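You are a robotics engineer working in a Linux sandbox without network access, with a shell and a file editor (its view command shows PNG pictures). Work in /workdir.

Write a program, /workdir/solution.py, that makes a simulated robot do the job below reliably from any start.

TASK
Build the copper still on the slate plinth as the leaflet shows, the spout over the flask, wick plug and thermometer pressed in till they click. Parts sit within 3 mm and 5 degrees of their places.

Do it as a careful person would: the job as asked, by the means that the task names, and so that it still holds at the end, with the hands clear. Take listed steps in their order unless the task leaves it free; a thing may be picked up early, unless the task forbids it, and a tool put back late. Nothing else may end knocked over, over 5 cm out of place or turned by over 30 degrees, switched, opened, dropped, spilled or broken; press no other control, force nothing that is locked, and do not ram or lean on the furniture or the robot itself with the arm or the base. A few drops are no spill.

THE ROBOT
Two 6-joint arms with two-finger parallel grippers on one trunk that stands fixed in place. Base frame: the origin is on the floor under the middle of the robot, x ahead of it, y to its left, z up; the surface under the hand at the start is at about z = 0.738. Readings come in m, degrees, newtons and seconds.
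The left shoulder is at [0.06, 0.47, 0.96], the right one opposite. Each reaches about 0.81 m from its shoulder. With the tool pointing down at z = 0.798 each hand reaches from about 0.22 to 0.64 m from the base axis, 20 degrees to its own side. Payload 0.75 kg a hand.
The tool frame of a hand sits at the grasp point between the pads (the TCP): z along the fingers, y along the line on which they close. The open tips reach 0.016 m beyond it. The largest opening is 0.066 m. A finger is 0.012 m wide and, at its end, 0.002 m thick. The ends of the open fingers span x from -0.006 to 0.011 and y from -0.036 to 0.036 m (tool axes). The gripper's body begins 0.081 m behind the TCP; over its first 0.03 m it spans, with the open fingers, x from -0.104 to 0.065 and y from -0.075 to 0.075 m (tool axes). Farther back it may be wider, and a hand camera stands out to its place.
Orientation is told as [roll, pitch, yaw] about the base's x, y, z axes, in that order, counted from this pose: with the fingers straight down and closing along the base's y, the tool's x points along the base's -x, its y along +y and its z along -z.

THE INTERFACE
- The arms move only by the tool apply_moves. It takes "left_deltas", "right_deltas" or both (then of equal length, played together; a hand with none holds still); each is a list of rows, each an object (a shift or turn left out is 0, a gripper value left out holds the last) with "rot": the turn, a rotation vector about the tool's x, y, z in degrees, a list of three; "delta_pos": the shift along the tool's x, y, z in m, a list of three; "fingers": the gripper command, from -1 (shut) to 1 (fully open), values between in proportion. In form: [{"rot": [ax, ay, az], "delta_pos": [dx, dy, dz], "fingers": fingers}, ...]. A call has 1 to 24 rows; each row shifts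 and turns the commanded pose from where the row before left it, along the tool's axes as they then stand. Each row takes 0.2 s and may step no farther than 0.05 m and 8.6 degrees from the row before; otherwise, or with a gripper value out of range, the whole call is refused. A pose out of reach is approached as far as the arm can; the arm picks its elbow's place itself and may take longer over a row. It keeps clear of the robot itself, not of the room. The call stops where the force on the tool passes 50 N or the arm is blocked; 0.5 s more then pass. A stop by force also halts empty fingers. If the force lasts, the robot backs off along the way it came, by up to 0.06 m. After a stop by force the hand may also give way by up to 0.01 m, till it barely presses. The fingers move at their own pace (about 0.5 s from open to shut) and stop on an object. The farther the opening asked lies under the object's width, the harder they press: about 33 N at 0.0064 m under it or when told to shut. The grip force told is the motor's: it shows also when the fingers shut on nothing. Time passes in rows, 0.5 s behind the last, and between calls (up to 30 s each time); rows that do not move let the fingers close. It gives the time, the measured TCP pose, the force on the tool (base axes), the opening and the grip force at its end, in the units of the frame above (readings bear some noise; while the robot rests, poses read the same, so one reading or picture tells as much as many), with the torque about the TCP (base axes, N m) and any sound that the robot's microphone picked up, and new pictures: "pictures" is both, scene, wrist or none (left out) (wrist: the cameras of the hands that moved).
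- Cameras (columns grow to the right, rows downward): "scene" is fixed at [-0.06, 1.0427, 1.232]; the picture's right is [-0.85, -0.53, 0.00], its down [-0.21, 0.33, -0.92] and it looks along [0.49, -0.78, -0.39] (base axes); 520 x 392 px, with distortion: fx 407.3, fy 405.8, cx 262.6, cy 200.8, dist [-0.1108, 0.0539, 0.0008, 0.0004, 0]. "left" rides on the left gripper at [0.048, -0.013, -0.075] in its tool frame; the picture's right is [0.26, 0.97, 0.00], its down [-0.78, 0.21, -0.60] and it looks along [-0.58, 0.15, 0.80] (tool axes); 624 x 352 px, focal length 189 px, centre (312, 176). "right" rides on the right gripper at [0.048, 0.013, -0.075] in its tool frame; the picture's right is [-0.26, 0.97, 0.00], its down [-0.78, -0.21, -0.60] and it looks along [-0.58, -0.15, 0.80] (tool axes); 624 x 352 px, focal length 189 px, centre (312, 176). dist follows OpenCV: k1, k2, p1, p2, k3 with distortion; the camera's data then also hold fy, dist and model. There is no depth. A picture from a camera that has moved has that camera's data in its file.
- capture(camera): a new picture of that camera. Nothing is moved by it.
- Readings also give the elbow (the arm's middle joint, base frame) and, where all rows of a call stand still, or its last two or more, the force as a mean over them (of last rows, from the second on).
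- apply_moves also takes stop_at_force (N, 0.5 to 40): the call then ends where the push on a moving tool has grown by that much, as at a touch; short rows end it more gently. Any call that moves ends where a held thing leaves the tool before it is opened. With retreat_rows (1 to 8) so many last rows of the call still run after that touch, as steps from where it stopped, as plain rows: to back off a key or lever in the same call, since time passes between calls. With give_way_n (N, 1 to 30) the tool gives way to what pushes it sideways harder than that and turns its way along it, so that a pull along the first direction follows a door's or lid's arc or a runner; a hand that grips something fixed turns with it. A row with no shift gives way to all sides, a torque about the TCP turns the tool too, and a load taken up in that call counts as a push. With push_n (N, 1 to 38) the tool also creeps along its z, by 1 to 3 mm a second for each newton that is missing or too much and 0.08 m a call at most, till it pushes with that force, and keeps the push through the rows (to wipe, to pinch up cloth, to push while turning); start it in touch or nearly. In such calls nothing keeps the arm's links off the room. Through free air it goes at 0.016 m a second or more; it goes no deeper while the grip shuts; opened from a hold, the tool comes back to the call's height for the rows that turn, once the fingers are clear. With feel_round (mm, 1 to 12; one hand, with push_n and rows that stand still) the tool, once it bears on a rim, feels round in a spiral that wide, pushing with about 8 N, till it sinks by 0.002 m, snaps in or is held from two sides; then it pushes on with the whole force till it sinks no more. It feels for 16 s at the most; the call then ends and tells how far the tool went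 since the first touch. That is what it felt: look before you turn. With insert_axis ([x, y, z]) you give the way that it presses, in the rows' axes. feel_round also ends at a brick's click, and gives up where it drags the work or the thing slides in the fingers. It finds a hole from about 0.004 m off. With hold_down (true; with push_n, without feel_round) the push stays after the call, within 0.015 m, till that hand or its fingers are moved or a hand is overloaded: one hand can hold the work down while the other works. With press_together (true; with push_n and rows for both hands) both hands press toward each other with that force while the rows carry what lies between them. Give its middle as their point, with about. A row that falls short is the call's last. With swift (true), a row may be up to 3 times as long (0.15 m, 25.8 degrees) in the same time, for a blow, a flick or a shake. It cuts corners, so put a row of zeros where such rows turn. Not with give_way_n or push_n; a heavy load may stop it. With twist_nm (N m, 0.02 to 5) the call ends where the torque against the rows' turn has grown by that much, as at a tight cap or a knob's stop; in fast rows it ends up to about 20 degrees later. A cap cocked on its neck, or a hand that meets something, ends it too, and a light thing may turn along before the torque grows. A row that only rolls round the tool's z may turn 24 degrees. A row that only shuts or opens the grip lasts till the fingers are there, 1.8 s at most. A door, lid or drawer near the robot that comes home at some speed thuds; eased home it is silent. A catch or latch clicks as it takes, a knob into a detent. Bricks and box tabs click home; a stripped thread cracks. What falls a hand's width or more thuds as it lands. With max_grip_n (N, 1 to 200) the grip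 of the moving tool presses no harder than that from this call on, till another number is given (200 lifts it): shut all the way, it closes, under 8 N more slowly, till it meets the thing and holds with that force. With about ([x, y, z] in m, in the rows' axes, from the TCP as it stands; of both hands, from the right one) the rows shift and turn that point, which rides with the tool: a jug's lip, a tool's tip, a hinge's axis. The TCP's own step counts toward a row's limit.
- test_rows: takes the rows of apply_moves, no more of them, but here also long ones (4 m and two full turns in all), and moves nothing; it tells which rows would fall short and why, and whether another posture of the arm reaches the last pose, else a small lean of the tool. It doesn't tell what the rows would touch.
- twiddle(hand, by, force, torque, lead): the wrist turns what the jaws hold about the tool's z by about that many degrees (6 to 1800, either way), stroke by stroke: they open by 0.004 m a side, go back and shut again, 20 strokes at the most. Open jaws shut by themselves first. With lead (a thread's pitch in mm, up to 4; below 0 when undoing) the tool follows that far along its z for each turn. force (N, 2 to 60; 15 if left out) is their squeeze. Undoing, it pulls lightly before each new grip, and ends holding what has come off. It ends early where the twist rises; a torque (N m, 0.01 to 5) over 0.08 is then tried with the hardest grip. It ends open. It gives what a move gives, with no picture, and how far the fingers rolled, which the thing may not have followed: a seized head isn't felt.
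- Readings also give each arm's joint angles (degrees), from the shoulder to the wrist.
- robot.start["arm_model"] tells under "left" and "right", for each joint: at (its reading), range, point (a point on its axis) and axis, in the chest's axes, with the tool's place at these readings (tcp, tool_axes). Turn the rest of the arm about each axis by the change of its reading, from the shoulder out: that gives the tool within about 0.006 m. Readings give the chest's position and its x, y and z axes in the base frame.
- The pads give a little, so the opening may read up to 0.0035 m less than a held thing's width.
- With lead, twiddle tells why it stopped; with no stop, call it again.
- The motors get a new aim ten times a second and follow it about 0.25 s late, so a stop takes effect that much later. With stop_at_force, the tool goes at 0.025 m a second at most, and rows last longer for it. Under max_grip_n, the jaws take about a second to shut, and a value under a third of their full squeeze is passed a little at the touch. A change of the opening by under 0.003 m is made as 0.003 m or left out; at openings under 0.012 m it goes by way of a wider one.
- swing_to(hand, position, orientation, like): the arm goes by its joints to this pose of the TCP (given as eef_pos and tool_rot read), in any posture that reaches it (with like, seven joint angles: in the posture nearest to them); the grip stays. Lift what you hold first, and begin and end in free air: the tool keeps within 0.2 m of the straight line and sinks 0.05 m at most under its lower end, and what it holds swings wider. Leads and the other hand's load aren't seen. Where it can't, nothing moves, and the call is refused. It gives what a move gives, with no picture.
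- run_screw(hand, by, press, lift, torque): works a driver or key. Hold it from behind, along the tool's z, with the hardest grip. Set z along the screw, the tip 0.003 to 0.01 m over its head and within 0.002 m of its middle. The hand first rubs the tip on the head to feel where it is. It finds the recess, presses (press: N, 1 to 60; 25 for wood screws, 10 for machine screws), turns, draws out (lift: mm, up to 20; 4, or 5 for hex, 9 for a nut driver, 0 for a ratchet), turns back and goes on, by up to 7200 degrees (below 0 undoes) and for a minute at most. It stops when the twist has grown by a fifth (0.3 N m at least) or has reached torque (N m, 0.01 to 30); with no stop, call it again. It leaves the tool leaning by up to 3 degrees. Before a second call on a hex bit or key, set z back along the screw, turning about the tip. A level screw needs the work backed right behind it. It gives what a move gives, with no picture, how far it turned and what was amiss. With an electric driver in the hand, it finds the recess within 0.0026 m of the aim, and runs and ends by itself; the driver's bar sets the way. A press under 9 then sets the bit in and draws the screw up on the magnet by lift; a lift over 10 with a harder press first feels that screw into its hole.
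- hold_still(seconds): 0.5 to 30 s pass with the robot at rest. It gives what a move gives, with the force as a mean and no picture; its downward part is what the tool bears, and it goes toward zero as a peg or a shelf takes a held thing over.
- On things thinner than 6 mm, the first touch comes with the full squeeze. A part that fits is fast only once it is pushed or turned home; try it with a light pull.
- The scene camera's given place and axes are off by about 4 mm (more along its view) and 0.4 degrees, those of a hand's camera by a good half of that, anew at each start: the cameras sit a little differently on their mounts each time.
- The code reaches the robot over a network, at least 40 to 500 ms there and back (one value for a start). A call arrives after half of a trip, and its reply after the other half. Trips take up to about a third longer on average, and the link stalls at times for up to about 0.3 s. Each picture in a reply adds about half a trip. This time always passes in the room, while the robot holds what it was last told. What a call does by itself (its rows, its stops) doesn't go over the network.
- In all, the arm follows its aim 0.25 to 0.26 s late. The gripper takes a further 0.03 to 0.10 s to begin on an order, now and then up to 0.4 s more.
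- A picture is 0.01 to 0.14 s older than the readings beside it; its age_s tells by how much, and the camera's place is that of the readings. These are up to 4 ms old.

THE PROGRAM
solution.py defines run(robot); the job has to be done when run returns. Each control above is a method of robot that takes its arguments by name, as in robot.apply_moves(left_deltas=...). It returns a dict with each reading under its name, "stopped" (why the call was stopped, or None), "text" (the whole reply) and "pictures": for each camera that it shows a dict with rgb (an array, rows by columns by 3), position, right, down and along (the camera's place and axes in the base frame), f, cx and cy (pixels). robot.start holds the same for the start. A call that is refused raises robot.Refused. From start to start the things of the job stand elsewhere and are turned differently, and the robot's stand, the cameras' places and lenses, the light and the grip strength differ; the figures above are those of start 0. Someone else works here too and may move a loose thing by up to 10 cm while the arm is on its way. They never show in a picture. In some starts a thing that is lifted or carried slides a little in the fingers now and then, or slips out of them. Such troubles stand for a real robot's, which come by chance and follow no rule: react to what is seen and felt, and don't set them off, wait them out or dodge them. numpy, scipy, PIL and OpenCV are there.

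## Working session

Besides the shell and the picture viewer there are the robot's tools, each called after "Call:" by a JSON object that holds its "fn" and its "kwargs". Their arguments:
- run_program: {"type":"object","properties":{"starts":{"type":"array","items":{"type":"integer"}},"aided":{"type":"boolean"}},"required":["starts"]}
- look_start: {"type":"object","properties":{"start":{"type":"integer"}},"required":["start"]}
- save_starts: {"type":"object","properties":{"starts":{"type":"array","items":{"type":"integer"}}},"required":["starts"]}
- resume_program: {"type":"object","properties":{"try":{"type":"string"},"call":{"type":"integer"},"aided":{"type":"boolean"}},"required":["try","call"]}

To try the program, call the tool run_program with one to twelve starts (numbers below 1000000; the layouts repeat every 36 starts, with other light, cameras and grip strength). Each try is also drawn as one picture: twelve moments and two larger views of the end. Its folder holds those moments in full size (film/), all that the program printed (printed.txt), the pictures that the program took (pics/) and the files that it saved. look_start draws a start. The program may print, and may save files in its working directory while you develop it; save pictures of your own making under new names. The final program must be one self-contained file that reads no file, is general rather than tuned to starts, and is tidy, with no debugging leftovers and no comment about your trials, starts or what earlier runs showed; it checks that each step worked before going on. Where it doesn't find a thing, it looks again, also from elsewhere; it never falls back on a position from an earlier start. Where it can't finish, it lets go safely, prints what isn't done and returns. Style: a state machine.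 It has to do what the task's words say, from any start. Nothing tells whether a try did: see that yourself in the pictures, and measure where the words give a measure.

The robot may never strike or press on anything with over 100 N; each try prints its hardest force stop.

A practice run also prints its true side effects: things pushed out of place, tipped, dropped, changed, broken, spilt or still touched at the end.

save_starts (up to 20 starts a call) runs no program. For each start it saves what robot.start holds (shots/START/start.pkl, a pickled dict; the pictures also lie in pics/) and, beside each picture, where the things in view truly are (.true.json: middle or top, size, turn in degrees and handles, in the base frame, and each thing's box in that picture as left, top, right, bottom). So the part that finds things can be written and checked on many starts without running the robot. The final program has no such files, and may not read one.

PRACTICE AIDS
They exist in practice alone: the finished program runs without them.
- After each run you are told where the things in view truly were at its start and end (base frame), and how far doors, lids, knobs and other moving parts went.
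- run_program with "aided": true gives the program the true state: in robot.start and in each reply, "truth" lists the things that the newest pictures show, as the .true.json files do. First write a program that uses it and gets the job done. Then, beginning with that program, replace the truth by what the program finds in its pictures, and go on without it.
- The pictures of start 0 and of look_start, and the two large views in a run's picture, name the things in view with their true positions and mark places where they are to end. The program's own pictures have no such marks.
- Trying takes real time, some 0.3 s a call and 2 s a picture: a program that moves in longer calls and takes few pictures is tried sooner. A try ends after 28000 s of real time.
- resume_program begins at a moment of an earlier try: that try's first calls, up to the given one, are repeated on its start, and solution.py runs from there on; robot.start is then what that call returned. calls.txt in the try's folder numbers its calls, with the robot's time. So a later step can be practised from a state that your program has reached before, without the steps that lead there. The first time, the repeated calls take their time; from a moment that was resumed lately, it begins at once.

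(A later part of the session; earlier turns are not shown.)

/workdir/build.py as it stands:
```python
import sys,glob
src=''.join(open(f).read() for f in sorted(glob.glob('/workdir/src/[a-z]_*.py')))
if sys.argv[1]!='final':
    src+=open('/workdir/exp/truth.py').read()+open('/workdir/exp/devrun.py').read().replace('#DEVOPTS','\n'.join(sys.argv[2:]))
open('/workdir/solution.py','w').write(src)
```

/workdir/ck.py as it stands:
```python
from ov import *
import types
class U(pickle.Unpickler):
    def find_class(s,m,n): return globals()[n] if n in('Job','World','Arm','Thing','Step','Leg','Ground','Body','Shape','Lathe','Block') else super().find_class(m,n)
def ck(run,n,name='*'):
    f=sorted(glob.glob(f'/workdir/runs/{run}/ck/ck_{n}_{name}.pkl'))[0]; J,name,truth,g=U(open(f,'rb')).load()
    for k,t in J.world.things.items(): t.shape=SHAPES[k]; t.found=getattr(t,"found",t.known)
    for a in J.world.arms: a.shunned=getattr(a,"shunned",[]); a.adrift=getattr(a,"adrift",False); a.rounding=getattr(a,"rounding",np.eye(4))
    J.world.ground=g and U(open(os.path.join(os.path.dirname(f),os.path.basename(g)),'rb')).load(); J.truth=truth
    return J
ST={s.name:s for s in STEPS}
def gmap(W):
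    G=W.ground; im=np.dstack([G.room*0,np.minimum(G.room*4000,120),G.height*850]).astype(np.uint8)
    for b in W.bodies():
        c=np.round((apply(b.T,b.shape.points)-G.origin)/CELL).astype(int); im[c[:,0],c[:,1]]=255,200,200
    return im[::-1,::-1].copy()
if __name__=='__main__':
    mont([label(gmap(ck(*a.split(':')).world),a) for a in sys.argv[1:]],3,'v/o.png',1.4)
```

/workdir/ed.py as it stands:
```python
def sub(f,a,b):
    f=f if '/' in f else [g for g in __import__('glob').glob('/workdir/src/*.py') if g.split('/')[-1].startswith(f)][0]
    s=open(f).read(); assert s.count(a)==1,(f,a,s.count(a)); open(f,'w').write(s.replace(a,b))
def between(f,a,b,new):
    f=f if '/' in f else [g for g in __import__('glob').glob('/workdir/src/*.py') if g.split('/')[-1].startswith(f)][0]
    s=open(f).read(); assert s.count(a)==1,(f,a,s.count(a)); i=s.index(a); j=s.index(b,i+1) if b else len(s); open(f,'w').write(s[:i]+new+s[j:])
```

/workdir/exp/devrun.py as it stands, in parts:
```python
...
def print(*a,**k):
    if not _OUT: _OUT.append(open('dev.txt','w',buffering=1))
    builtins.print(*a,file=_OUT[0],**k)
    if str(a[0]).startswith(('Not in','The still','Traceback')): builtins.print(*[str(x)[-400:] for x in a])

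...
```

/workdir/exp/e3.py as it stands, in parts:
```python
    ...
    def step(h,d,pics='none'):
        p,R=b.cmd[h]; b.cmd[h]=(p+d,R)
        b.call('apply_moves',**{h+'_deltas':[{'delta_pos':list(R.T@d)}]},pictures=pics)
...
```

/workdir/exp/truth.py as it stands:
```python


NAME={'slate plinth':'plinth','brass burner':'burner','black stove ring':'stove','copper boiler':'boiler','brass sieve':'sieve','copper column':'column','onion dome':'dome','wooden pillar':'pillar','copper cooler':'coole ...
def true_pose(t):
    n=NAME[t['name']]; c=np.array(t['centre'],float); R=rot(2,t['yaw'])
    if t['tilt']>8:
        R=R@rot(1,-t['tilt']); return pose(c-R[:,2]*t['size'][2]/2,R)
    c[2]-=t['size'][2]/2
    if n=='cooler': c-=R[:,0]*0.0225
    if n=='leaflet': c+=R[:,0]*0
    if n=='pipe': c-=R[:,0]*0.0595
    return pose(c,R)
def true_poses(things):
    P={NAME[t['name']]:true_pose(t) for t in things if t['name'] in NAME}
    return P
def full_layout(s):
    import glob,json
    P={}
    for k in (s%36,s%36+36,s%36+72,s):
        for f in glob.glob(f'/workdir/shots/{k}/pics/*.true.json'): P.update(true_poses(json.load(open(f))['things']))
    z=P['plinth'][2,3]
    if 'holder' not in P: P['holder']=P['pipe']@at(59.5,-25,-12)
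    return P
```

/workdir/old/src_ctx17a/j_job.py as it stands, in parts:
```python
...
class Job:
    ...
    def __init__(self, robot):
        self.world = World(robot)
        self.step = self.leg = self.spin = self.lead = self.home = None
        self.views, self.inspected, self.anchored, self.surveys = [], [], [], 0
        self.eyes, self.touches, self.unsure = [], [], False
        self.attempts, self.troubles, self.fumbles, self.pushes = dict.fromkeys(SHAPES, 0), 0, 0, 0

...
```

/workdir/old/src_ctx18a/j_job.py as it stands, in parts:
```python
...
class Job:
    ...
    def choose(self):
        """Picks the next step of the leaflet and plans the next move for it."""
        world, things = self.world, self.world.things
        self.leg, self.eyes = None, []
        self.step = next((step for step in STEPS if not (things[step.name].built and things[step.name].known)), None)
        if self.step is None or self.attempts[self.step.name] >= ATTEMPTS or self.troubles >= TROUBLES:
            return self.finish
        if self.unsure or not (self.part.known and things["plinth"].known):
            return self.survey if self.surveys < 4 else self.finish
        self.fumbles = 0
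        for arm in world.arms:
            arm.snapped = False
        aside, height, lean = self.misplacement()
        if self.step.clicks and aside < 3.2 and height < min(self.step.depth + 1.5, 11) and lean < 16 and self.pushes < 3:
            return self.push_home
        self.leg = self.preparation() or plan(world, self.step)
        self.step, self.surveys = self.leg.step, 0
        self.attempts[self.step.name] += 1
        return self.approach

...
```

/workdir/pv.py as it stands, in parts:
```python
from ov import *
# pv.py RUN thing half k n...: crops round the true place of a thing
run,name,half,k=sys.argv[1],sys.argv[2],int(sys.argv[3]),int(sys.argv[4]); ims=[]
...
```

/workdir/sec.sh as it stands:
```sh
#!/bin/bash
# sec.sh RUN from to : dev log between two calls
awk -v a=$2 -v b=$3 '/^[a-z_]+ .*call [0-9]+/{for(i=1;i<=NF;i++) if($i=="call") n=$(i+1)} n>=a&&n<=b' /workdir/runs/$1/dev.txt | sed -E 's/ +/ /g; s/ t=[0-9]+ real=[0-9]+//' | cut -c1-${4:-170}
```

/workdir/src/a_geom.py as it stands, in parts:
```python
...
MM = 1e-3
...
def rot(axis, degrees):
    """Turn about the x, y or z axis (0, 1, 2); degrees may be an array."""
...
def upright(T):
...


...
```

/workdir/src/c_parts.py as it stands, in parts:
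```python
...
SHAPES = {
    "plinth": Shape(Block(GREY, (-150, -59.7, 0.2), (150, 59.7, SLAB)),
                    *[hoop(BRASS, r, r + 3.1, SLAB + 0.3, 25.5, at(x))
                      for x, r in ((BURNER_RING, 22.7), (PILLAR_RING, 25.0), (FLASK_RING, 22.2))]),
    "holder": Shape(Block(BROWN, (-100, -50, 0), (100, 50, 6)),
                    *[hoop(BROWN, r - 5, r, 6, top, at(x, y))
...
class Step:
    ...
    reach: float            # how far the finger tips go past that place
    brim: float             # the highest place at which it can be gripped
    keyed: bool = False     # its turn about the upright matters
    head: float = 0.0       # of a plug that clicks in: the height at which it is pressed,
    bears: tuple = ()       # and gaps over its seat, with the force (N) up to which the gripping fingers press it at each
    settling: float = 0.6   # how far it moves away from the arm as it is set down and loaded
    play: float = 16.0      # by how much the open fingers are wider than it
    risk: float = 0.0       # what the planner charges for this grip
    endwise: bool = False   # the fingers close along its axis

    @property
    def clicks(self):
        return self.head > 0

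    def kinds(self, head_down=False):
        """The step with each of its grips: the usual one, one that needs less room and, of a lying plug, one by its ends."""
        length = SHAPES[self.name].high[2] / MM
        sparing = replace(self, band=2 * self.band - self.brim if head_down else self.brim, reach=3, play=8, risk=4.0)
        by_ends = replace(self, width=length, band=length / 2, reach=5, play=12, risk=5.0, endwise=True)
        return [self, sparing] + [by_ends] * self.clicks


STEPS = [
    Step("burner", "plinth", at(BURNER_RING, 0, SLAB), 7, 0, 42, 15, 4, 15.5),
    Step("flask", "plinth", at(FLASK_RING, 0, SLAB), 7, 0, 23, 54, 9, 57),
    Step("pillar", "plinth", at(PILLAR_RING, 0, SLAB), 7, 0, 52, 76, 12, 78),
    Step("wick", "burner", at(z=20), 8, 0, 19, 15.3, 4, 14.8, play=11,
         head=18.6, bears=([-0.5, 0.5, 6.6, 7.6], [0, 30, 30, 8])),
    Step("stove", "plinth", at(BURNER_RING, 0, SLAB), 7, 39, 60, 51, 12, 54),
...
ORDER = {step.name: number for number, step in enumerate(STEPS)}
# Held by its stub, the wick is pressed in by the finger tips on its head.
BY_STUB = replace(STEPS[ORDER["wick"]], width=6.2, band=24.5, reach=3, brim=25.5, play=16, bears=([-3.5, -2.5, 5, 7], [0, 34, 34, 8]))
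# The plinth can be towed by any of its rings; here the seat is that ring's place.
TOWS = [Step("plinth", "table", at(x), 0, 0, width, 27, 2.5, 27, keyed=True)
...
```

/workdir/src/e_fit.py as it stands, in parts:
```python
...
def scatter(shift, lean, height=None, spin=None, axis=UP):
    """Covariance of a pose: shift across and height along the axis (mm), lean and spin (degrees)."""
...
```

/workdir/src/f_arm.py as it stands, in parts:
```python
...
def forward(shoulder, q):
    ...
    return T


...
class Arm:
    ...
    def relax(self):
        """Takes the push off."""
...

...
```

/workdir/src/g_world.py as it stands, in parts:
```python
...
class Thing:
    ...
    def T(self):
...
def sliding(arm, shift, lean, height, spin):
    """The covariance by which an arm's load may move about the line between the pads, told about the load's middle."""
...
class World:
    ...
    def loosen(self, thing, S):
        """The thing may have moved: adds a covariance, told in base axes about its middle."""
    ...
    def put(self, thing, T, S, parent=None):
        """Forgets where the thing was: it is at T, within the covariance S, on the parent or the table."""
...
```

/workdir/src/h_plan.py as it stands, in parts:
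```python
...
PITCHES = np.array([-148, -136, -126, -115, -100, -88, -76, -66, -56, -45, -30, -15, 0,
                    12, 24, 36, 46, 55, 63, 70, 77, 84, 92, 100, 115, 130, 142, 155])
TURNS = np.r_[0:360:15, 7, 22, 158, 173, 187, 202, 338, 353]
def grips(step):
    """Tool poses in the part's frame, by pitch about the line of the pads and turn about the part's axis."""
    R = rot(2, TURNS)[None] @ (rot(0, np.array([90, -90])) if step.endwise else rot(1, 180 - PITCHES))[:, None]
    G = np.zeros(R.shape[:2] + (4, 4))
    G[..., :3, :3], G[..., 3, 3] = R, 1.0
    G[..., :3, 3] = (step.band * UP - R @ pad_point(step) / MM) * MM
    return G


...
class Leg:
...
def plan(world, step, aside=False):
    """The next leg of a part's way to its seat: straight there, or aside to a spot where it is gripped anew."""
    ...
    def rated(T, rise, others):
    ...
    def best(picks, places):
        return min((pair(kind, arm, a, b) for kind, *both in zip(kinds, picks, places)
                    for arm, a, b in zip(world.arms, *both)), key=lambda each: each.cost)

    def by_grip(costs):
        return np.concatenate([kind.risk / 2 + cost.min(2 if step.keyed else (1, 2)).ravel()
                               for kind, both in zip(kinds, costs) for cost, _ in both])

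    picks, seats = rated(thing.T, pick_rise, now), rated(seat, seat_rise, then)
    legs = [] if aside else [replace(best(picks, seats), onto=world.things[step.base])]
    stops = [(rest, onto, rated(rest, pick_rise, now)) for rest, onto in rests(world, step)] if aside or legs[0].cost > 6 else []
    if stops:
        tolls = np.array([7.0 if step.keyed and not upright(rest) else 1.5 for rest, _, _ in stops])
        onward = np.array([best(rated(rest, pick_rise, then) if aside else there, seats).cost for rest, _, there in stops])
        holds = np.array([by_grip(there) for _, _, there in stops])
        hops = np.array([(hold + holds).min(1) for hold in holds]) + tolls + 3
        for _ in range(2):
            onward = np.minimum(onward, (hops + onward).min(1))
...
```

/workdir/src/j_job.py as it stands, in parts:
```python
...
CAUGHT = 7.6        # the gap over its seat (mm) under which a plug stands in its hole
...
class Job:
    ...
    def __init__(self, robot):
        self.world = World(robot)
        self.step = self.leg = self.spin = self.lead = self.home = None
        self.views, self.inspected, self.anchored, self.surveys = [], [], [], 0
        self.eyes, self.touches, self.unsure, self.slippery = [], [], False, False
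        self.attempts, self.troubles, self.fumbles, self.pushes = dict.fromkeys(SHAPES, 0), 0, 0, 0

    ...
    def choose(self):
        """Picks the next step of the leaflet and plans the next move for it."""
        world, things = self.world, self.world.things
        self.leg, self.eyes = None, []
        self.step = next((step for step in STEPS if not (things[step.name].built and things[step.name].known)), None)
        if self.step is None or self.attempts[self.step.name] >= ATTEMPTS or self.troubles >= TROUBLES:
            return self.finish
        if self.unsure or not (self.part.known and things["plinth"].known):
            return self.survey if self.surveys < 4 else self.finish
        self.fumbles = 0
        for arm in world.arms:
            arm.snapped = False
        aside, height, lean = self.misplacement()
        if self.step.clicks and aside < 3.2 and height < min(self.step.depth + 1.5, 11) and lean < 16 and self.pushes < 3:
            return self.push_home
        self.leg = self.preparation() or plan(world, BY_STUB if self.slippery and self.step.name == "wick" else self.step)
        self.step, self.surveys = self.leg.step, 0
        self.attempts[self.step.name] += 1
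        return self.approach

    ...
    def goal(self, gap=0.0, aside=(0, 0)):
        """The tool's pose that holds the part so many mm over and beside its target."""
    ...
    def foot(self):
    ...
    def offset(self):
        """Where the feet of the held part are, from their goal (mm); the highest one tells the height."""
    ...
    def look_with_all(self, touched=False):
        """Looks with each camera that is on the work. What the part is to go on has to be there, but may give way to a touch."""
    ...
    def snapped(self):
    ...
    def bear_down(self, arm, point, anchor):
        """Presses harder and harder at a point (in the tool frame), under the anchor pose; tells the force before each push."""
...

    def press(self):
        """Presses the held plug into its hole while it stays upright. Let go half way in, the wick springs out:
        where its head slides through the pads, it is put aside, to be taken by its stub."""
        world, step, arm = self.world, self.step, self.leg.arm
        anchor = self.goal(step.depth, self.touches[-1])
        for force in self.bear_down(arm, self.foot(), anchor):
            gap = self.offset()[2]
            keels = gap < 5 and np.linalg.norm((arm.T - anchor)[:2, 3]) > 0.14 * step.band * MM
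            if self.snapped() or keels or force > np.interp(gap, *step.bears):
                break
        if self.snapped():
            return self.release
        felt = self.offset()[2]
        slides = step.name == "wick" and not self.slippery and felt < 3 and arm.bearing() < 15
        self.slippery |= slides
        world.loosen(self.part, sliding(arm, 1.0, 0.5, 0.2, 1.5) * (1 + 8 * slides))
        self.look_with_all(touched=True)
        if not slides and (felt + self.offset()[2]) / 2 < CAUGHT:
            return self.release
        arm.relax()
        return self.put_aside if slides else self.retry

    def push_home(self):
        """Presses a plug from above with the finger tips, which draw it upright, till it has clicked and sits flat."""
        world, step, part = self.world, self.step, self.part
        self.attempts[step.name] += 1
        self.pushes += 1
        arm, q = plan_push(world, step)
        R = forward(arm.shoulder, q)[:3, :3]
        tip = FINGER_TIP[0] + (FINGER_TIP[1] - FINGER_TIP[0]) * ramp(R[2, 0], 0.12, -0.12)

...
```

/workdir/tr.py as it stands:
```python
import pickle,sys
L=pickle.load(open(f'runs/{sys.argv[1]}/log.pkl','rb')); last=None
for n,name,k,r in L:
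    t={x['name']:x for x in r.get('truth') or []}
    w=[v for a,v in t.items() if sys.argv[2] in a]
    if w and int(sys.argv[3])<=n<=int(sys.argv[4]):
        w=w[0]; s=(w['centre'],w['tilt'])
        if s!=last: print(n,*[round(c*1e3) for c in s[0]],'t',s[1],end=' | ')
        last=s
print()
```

```bash
cd /workdir && cp -r src old/src_ctx18b && cat > e.py <<'E'
from ed import *
between('c_','# Held by its stub','# The plinth can be towed','')
sub('c_','''    endwise: bool = False   # the fingers close along its axis
''','''    seat_risk: float = 0.0  # and for taking it to its seat with it
    endwise: bool = False   # the fingers close along its axis
''')
between('c_','    def kinds(self','\n\nSTEPS = [','''    def kinds(self, head_down=False):
        """The step with each of its grips: the usual one, one that needs less room and, of a lying plug, one by its ends.

        The wick is best pressed in by its stub: with the finger tips on its head, it can't slide through the pads."""
        length = SHAPES[self.name].high[2] / MM
        sparing = replace(self, band=2 * self.band - self.brim if head_down else self.brim, reach=3, play=8, risk=4.0)
        by_ends = replace(self, width=length, band=length / 2, reach=5, play=12, risk=5.0, endwise=True)
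        by_stub = replace(self, width=6.2, band=24.5, reach=3, play=16, seat_risk=0.0, bears=([-3.5, -2.5, 5, 7], [0, 34, 34, 8]))
        return [self, sparing] + [by_ends] * self.clicks + [by_stub] * (self.name == "wick")
''')
sub('c_','play=11,\n','play=11, seat_risk=14.0,\n')
sub('h_','''    picks, seats = rated(thing.T, pick_rise, now), rated(seat, seat_rise, then)
''','''    picks = rated(thing.T, pick_rise, now)
    seats = [[(cost + kind.seat_risk, q) for cost, q in both] for kind, both in zip(kinds, rated(seat, seat_rise, then))]
''')
sub('j_','plan(world, BY_STUB if self.slippery and self.step.name == "wick" else self.step)','plan(world, self.step)')
E
python e.py; python build.py dev; cat > z2.py <<'E'
from ck import *
import time
for a in sys.argv[1:]:
    J=ck(*a.split(':'),'choose'); W=J.world; th=W.things['wick']; st=ST['wick']; o=[]; t=time.time()
    for k in range(5):
        try: leg=plan(W,st)
        except Trouble as e: o.append(str(e)); break
        ln=lambda q: np.degrees(np.arccos(-forward(leg.arm.shoulder,q)[2,2]))
        o.append(f"{leg.arm.hand[0]} w{leg.step.width:.0f}r{leg.step.risk:.0f} c{leg.cost:.0f} {ln(leg.pick):.0f}>{ln(leg.place):.0f} {'SEAT' if leg.final else 'up' if upright(leg.goal) else 'lie'} |")
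        if leg.final: break
        W.put(th,W.table.T@leg.goal,scatter(1,1))
    print(a[9:12],*o,f'{time.time()-t:.0f}s',flush=True)
E
(python z2.py 077_start227:257 077_start228:219 077_start229:288 077_start230:275 077_start231:284 078_start257:232 078_start268:220 078_start271:268 078_start273:506 060_start213:312 > v/a.txt 2>&1 &  python z2.py 078_start284:386 080_start255:309 080_start259:398 080_start280:243 060_start219:308 060_start220:211 065_start222:425 065_start224:243 065_start225:299 065_start226:243 > v/b.txt 2>&1; wait); cat v/a.txt v/b.txt
```

```text
227 r w6r0 c5 44>46 SEAT | 1s
228 r w19r0 c8 2>2 lie | r w6r0 c5 44>46 SEAT | 15s
229 r w6r0 c8 15>77 SEAT | 14s
230 r w19r0 c8 2>2 lie | l w6r0 c5 45>45 SEAT | 12s
231 r w6r0 c6 44>46 SEAT | 0s
257 r w6r0 c6 29>63 SEAT | 13s
268 r w19r0 c11 2>36 lie | r w6r0 c8 9>84 SEAT | 24s
271 r w6r0 c9 20>77 SEAT | 10s
273 r w19r0 c9 2>2 lie | r w6r0 c6 44>46 SEAT | 23s
213 r w19r0 c9 25>25 lie | l w6r0 c5 45>45 SEAT | 12s
284 r w19r0 c8 2>2 lie | r w6r0 c5 44>46 SEAT | 13s
255 r w6r0 c5 44>46 SEAT | 1s
259 r w19r0 c8 12>10 lie | l w6r0 c5 45>45 SEAT | 14s
280 r w19r0 c8 2>2 lie | r w6r0 c5 35>55 SEAT | 13s
219 r w6r0 c5 44>46 SEAT | 1s
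220 r w19r0 c9 1>2 lie | r w6r0 c5 45>45 SEAT | 14s
222 l w6r0 c6 21>70 SEAT | 12s
224 r w6r0 c6 35>56 SEAT | 0s
225 r w6r0 c7 20>77 SEAT | 13s
226 r w19r0 c8 3>2 lie | l w6r0 c5 45>45 SEAT | 13s
```

```bash
cd /workdir && cat > e.py <<'E'
from ed import *
sub('c_','''    endwise: bool = False   # the fingers close along its axis
''','''    pitch: float = 180.0    # by how much the fingers may slant against its axis
    endwise: bool = False   # the fingers close along its axis
''')
sub('c_','play=16, seat_risk=0.0, bears=([-3.5, -2.5, 5, 7], [0, 34, 34, 8]))','play=16, seat_risk=0.0, pitch=30,\n                          bears=([-3.5, -2.5, 5, 7], [0, 34, 34, 8]))')
sub('h_','''    R = rot(2, TURNS)[None] @ (rot(0, np.array([90, -90])) if step.endwise else rot(1, 180 - PITCHES))[:, None]''',
'''    pitched = rot(0, np.array([90, -90])) if step.endwise else rot(1, 180 - PITCHES[np.abs(PITCHES) <= step.pitch])
    R = rot(2, TURNS)[None] @ pitched[:, None]''')
E
python e.py; python build.py dev
(python z2.py 077_start227:257 077_start228:219 077_start229:288 077_start230:275 077_start231:284 078_start257:232 078_start268:220 078_start271:268 078_start273:506 060_start213:312 > v/a.txt 2>&1 &  python z2.py 078_start284:386 080_start255:309 080_start259:398 080_start280:243 060_start219:308 060_start220:211 065_start222:425 065_start224:243 065_start225:299 065_start226:243 > v/b.txt 2>&1; wait); cat v/a.txt v/b.txt
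```

```text
227 r w19r0 c5 44>46 up | r w6r0 c2 12>12 SEAT | 9s
228 r w19r0 c12 2>2 lie | r w19r0 c5 35>55 up | l w6r0 c1 0>0 SEAT | 18s
229 r w19r0 c13 7>2 lie | l w19r0 c6 45>45 up | r w6r0 c2 15>15 SEAT | 18s
230 r w19r0 c12 2>2 lie | l w19r0 c5 45>45 up | r w6r0 c1 0>0 SEAT | 16s
231 r w19r0 c7 44>46 up | r w6r0 c3 24>24 SEAT | 8s
257 r w19r0 c7 37>55 up | l w6r0 c2 15>15 SEAT | 10s
268 r w19r0 c15 15>25 lie | l w19r0 c6 35>55 up | r w6r0 c2 24>24 SEAT | 18s
271 r w27r5 c15 30>0 lie | r w19r0 c5 44>46 up | r w6r0 c1 0>0 SEAT | 15s
273 r w19r0 c29 2>2 lie | r w19r0 c26 35>55 SEAT | 17s
213 r w19r0 c14 25>25 lie | l w19r0 c6 45>45 up | l w6r0 c2 24>24 SEAT | 18s
284 r w19r0 c14 2>2 lie | r w19r0 c7 35>55 up | r w6r0 c3 30>30 SEAT | 16s
255 r w6r0 c5 61>30 SEAT | 0s
259 r w19r0 c12 12>10 lie | l w19r0 c6 44>46 up | r w6r0 c2 12>12 SEAT | 18s
280 r w19r0 c13 2>2 lie | l w19r0 c6 45>45 up | r w6r0 c2 24>24 SEAT | 16s
219 r w6r0 c5 61>30 SEAT | 0s
220 r w19r0 c12 1>2 lie | r w19r0 c5 45>45 up | l w6r0 c1 0>0 SEAT | 18s
222 l w19r0 c12 2>2 lie | l w19r0 c5 44>46 up | l w6r0 c2 12>12 SEAT | 17s
224 r w19r0 c6 45>46 up | l w6r0 c1 12>12 SEAT | 10s
225 r w19r0 c12 6>6 lie | r w19r0 c6 35>55 up | r w6r0 c2 12>12 SEAT | 17s
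226 r w19r0 c12 3>2 lie | l w19r0 c6 45>45 up | l w6r0 c2 12>12 SEAT | 18s
```

```bash
cd /workdir && cat > e.py <<'E'
from ed import *
between('j_','    def press(self):','    def push_home(self):','''    def press(self):
        """Presses the held plug into its hole while it stays upright; let go half way in, the wick can spring out."""
        world, step, arm = self.world, self.step, self.leg.arm
        anchor = self.goal(step.depth, self.touches[-1])
        for force in self.bear_down(arm, self.foot(), anchor):
            gap = self.offset()[2]
            keels = gap < 5 and np.linalg.norm((arm.T - anchor)[:2, 3]) > 0.14 * step.band * MM
            if self.snapped() or keels or force > np.interp(gap, *step.bears):
                break
        if self.snapped():
            return self.release
        felt = self.offset()[2]
        world.loosen(self.part, sliding(arm, 1.0, 0.5, 0.2, 1.5))
        self.look_with_all(touched=True)
        if (felt + self.offset()[2]) / 2 < CAUGHT:
            return self.release
        arm.relax()
        return self.retry

''')
sub('j_','self.unsure, self.slippery = [], [], False, False','self.unsure = [], [], False')
E
python e.py; ./sec.sh 080_start309 1150 1298 210 | grep -v "^ travel" | cut -c1-210 | awk 'NR<=32 || /^(press|retry|release| push| sink)/ || NR>95'; python tr.py 080_start309 "round thermometer" 1160 1298 | cut -c1-1800;  python tr.py 080_start309 "onion dome" 1160 1298 | cut -c1-600
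```

```text
align thermometer call 1150
 look 1153 l 0.1s pipe(0.65,143,1) | err vs pipe [4.1 0.7 1.7] tilt 0.7/[3]
 settle 0x [-0.2 0.2 2. ] [-0.2 -0.3 -0.1]
 look 1155 r 0.1s pipe(0.62,148,0) ther(0.6,85,2) ther(0.62,87,0) | err vs pipe [3. 1.4 1.2] tilt 0.2/[2]
 look 1156 l 0.2s pipe(0.66,147,0) | err vs pipe [3.1 1.4 1.2] tilt 0.3/[2]
insert thermometer call 1156
 look 1159 r 0.1s pipe(0.63,148,0) ther(0.61,85,1) ther(0.6,88,0) | err vs pipe [1.8 0.4 1. ] tilt 0.8/[3]
 look 1160 l 0.2s pipe(0.68,134,0) | err vs pipe [1.9 0.4 1. ] tilt 0.8/[3]
 settle 6x [-0. 0.5 -1.2] [-0.4 0.3 0.4]
 sink 1171 True -1.0,-1.2,17.7(F-1.6) -1.3,-0.7,13.9(o0.09 F3.5) -1.0,-0.6,13.8(o0.28 F4.2) -0.9,-0.5,13.8(o0.55 F4.8) -0.4,-0.4,13.7(o0.82 F5.4) 0.0,-0.3,13.6(o0.84 F7.2)
press thermometer call 1171
 push 1172 at [ 0.6 -0.3 13.5] F 11.1 11.0
 push 1173 at [ 0.3 -0.7 13.4] F 12.7 12.9
 look 1174 r 0.2s pipe(0.61,151,1) ther(0.55,85,3) ther(0.47,91,2) | err vs pipe [3.2 1. 2.8] tilt 0.8/[4]
 look 1175 l 0.2s pipe(0.66,133,0) | err vs pipe [3.2 1.9 2.9] tilt 0.8/[4]
retry thermometer call 1176
 look 1178 r 0.2s pipe(0.53,167,0) ther(0.57,87,2) ther(0.48,95,3) | err vs pipe [2.6 1.3 2.3] tilt 0.9/[6]
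 look 1179 l 0.2s pipe(0.65,136,1) | err vs pipe [2.9 1.3 2.2] tilt 0.9/[6]
insert thermometer call 1179
 look 1182 r 0.1s pipe(0.56,168,0) ther(0.59,86,1) ther(0.48,96,3) | err vs pipe [3.8 1.1 2.2] tilt 0.4/[6]
 look 1183 l 0.1s pipe(0.64,138,0) | err vs pipe [3.8 1.1 2.2] tilt 0.4/[6]
 settle 5x [-0.2 -0. -0.3] [ 0.3 -0.1 0.1]
 sink 1192 True 0.0,-0.3,16.8(F-0.4) 0.7,-0.3,15.0(o0.06 F2.5) 1.1,-0.2,15.0(o0.28 F4.7) 1.7,0.2,15.1(o0.35 F6.2) 1.8,0.2,15.1(o0.59 F7.1)
press thermometer call 1192
 push 1193 at [ 1.9 0.3 14.9] F 9.4 10.0
 push 1194 at [ 2.1 0.2 14.9] F 11.4 11.8
 push 1195 at [ 0.4 -1.2 14.7] F 13.7 14.7
 look 1196 r 0.2s pipe(0.57,164,3) ther(0.59,89,1) ther(0.46,94,4) | err vs pipe [4.5 2. 3.3] tilt 0.3/[7]
 look 1197 l 0.2s pipe(0.68,140,0) | err vs pipe [4.5 1.9 3.3] tilt 0.3/[7]
retry thermometer call 1198
 look 1200 r 0.1s pipe(0.61,154,1) ther(0.54,88,1) ther(0.4,95,5) | err vs pipe [4.6 0.4 2.4] tilt 0.3/[8]
 look 1201 l 0.1s pipe(0.66,142,0) | err vs pipe [4.7 0.4 2.5] tilt 0.3/[8]
 sink 1210 True -0.4,0.4,16.9(F-2.3) 0.2,0.1,15.5(o0.04 F3.9) 1.1,0.7,15.4(o0.21 F2.5) 1.4,0.7,15.3(o0.47 F5.2)
press thermometer call 1210
 push 1211 at [ 1.5 0.7 15.4] F 6.9 7.4
 push 1212 at [ 1.7 0.6 15.3] F 10.7 10.5
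 push 1213 at [ 0.6 -0.1 15.6] F 12.0 13.1
retry thermometer call 1216
 sink 1232 True -1.2,1.3,17.0(F-0.2) -0.9,1.4,15.6(o0.24 F5.2) -1.0,1.2,15.7(o0.49 F5.0) -0.5,1.6,15.7(o0.63 F4.7) 0.3,1.9,15.7(o0.74 F7.3)
press thermometer call 1232
 push 1233 at [ 0.4 1.9 15.6] F 8.9 9.0
 push 1234 at [ 0.4 1.6 15.5] F 12.7 12.9
retry thermometer call 1237
 sink 1248 True -0.4,-2.0,17.0(F-1.1) 0.1,-1.9,15.9(o0.09 F0.6) 0.8,-1.6,15.9(o0.27 F3.3) 0.9,-1.5,15.9(o0.49 F4.0)
press thermometer call 1248
 push 1249 at [ 1.2 -1.4 15.9] F 6.0 5.1
 push 1250 at [ 1.4 -1.2 15.6] F 10.4 10.5
 push 1251 at [ 1.2 -1.5 15.6] F 10.9 11.2
 push 1252 at [-0.3 -3.2 15.7] F 13.5 14.5
retry thermometer call 1255
 sink 1267 True 0.3,0.9,15.8(F0.3) 0.7,0.9,15.9(o0.27 F2.4) 1.3,1.0,16.1(o0.46 F4.8)
press thermometer call 1267
 push 1268 at [ 1.3 0.7 16. ] F 6.4 5.7
 push 1269 at [ 0.9 0.4 16. ] F 8.6 7.8
 push 1270 at [ 0.7 0.1 15.8] F 12.1 12.2
retry thermometer call 1273
 sink 1291 True 0.9,-0.4,16.3(F-0.5) 1.2,-0.3,14.2(o0.13 F0.8) 1.0,0.3,7.3(o-0.12 F0.9) 1.1,0.4,7.3(o0.15 F1.6) 2.0,1.1,5.3(o-0.09 F3.2) 2.1,1.4,5.3(o0.18 F3.9) 2.3,1.4,5.2(o0.38 F6.2) 2.4,1.5,5.3(o0.62 F6.3)
press thermometer call 1291
 look 1292 r 0.2s pipe(0.5,173,14) ther(0.51,67,1) ther(0.59,69,6) | err vs pipe [10.9 0. 3.2] tilt 1.2/[13]
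 look 1293 l 0.2s pipe(0.67,98,1) | err vs pipe [10.8 -0.1 3.4] tilt 1.2/[13]
release thermometer call 1293
 SOUND 1295 ['heard: thud']
check thermometer call 1296
 look 1297 r 0.1s ther(0.11,105,13) pipe(0.54,83,2) | err vs pipe [ 90.3 97.5 234.6] tilt 0.1/[180]
 look 1298 l 0.2s pipe(0.51,108,2) ther(0.05,40,0) | err vs pipe [ 90.3 97.6 234.6] tilt 0.2/[180]
 true seat ther [180] [ 87. 101. -232.] pl [ 87.5 101.1 -231.5] est [-1.4 0.6 5. ]
TROUBLE 1298 check the thermometer has not stayed where it was put
recover thermometer call 1298
1160 680 -91 1027 t 3 | 1162 681 -91 1028 t 2 | 1163 682 -92 1029 t 2 | 1164 681 -91 1027 t 2 | 1165 681 -90 1027 t 2 | 1166 681 -92 1031 t 2 | 1167 680 -91 1027 t 2 | 1168 681 -91 1027 t 2 | 1170 681 -90 1027 t 2 | 1171 682 -90 1026 t 2 | 1172 682 -90 1026 t 4 | 1175 682 -91 1026 t 4 | 1176 681 -91 1026 t 5 | 1177 680 -91 1027 t 6 | 1180 679 -91 1032 t 6 | 1181 679 -91 1027 t 6 | 1184 680 -91 1028 t 6 | 1185 679 -91 1028 t 6 | 1186 679 -90 1028 t 6 | 1187 681 -92 1029 t 6 | 1188 680 -91 1028 t 6 | 1189 681 -91 1027 t 6 | 1190 681 -91 1026 t 6 | 1193 682 -90 1026 t 6 | 1194 682 -91 1026 t 7 | 1195 680 -92 1026 t 7 | 1199 677 -93 1034 t 8 | 1202 678 -92 1027 t 8 | 1203 679 -91 1027 t 8 | 1206 677 -92 1027 t 8 | 1207 677 -92 1028 t 8 | 1208 678 -92 1027 t 8 | 1209 679 -91 1027 t 8 | 1213 678 -92 1027 t 8 | 1216 679 -92 1027 t 8 | 1217 677 -93 1034 t 8 | 1222 677 -91 1033 t 8 | 1223 677 -91 1027 t 8 | 1226 677 -92 1030 t 8 | 1227 676 -91 1029 t 8 | 1228 676 -92 1028 t 8 | 1229 676 -91 1027 t 8 | 1230 676 -92 1027 t 8 | 1231 676 -91 1027 t 8 | 1233 677 -91 1027 t 8 | 1236 677 -91 1027 t 9 | 1238 677 -93 1027 t 9 | 1239 677 -93 1029 t 9 | 1241 677 -94 1032 t 8 | 1242 677 -94 1028 t 9 | 1246 677 -94 1027 t 9 | 1247 678 -94 1027 t 9 | 1249 678 -93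 1027 t 9 | 1251 678 -94 1027 t 10 | 1252 676 -95 1027 t 10 | 1256 675 -94 1040 t 10 | 1257 675 -94 1041 t 10 | 1259 675 -92 1030 t 10 | 1260 675 -92 1027 t 10 | 1269 675 -93 1027 t 10 | 1270 675 -93 1027 t 11 | 1273 675 -93 1029 t 12 | 1274 674 -96 1042 t 11 | 1277 674 -96 1042 t 12 | 1279 676 -94 1029 t 12 | 1280 676 -94 1027 t 12 | 1284 675 -94 1026 t 13 | 1285 675 -94 1024 t 13 | 1286 675 -93 1017 t 13 | 1288 676 -92 1015 t 13 | 1294 676 -92 1016 t 13 | 1295 623 -158 758 t 23 | 1296 594 -187 755 t 180 | 
1160 685 -89 953 t 0 | 1173 684 -89 953 t 0 | 1195 683 -90 953 t 0 | 1208 684 -90 953 t 0 | 1210 683 -90 953 t 0 | 1211 684 -90 953 t 0 | 1212 683 -90 953 t 0 | 1231 684 -90 953 t 0 | 1252 682 -91 953 t 0 | 1255 683 -90 953 t 0 | 1270 683 -91 953 t 0 | 1273 683 -90 953 t 0 | 1286 685 -89 953 t 0 | 1289 686 -89 953 t 0 | 1290 686 -88 953 t 0 | 1294 686 -89 953 t 0 | 1295 684 -89 953 t 0 | 
```

```bash
cd /workdir && python pv.py 080_start309 thermometer 70 3 1155 1156 1200 1201 1277 1292; ./sec.sh 080_start309 1200 1292 210 | grep "look" | cut -c1-120 | sed -n 3,40p | awk 'NR%2==0' | head -12
```

```text
 look 1215 l 0.1s pipe(0.65,136,0) | err vs pipe [5.8 1.4 2.7] tilt 0.2/[8]
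 look 1219 l 0.1s pipe(0.68,148,0) | err vs pipe [5.6 1.3 2.5] tilt 0.4/[8]
 look 1224 r 0.1s pipe(0.57,167,0) ther(0.59,87,0) ther(0.6,86,0) | err vs pipe [5.8 1.3 2.6] tilt 0.6/[8]
 look 1235 r 0.1s pipe(0.5,167,1) ther(0.62,87,0) ther(0.62,88,0) | err vs pipe [5.7 0.8 2.7] tilt 0.2/[8]
 look 1239 r 0.1s pipe(0.54,161,1) ther(0.61,90,0) ther(0.58,89,0) | err vs pipe [ 5.8 -1.3 2.8] tilt 0.4/[9]
 look 1243 r 0.1s pipe(0.61,165,0) ther(0.59,90,0) ther(0.58,85,0) | err vs pipe [ 6.2 -1.5 2.6] tilt 0.5/[9]
 look 1253 r 0.2s pipe(0.57,164,2) ther(0.55,90,1) ther(0.5,92,4) | err vs pipe [ 6.3 -1.5 3.2] tilt 0.2/[10]
 look 1257 r 0.1s pipe(0.66,133,1) ther(0.54,90,1) ther(0.49,93,3) | err vs pipe [ 7.2 -0.8 3.1] tilt 0.3/[10]
 look 1261 r 0.1s pipe(0.56,166,1) ther(0.55,88,0) ther(0.5,87,2) | err vs pipe [ 7.8 -0.6 3.4] tilt 0.3/[10]
 look 1271 r 0.2s pipe(0.57,175,0) ther(0.57,85,1) ther(0.51,89,2) | err vs pipe [ 7.9 -0.6 3.4] tilt 0.2/[11]
 look 1275 r 0.2s pipe(0.65,136,1) ther(0.55,87,0) ther(0.52,90,7) | err vs pipe [ 7.5 -0.8 3.7] tilt 0.2/[11]
 look 1278 l 0.2s pipe(0.63,119,1) | err vs pipe [ 7.8 -0.9 3.6] tilt 0.2/[12]
```

```bash
cd /workdir && ls && wc -l src/*
```

```text
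ba.py
ba0.py
ba0_005_start4.pkl
ba0_007_start7.pkl
ba0_010_start30.pkl
ba1.py
ba1_cams.pkl
build.py
c1.py
cache
ck.py
col.pkl
d1.py
d10.py
d11.py
d12.py
d13.py
d2.py
d3.py
d4.py
d5.py
d6.py
d7.py
d8.py
d9.py
dev.py
ds.sh
e.py
ed.py
em.py
em2.py
exp
fo.py
fo2.py
fr.py
hp.py
j2.py
j3.py
jl.py
jq.py
jt.py
lab.py
lay.py
lg.py
low.py
lst.py
mkrel.py
mon.sh
mont.py
o1.txt
o2.txt
old
ov.py
pall.sh
par.json
par.sh
par2.sh
pics
plot_layouts.py
pu.py
pv.py
rad.py
runs
rv.py
s1.py
s2.py
s3.py
s4.py
sec.sh
sf.py
shots
show.py
shp.py
sk.py
solution.py
src
st.py
start0
sv.py
t1.py
t10.py
t11.py
t12.py
t13.py
t14.py
t15.py
t16.py
t17.py
t18.py
t19.py
t2.py
t20.py
t21.py
t22.py
t3.py
t4.py
t5.py
t6.py
t7.py
t8.py
t9.py
top.py
tr.py
v
wp.py
wq.py
wr.py
z.py
z2.py
   105 src/a_geom.py
   197 src/b_solids.py
   120 src/c_parts.py
   161 src/d_view.py
    83 src/e_fit.py
   353 src/f_arm.py
   300 src/g_world.py
   430 src/h_plan.py
   335 src/i_find.py
   668 src/j_job.py
  2752 total
```

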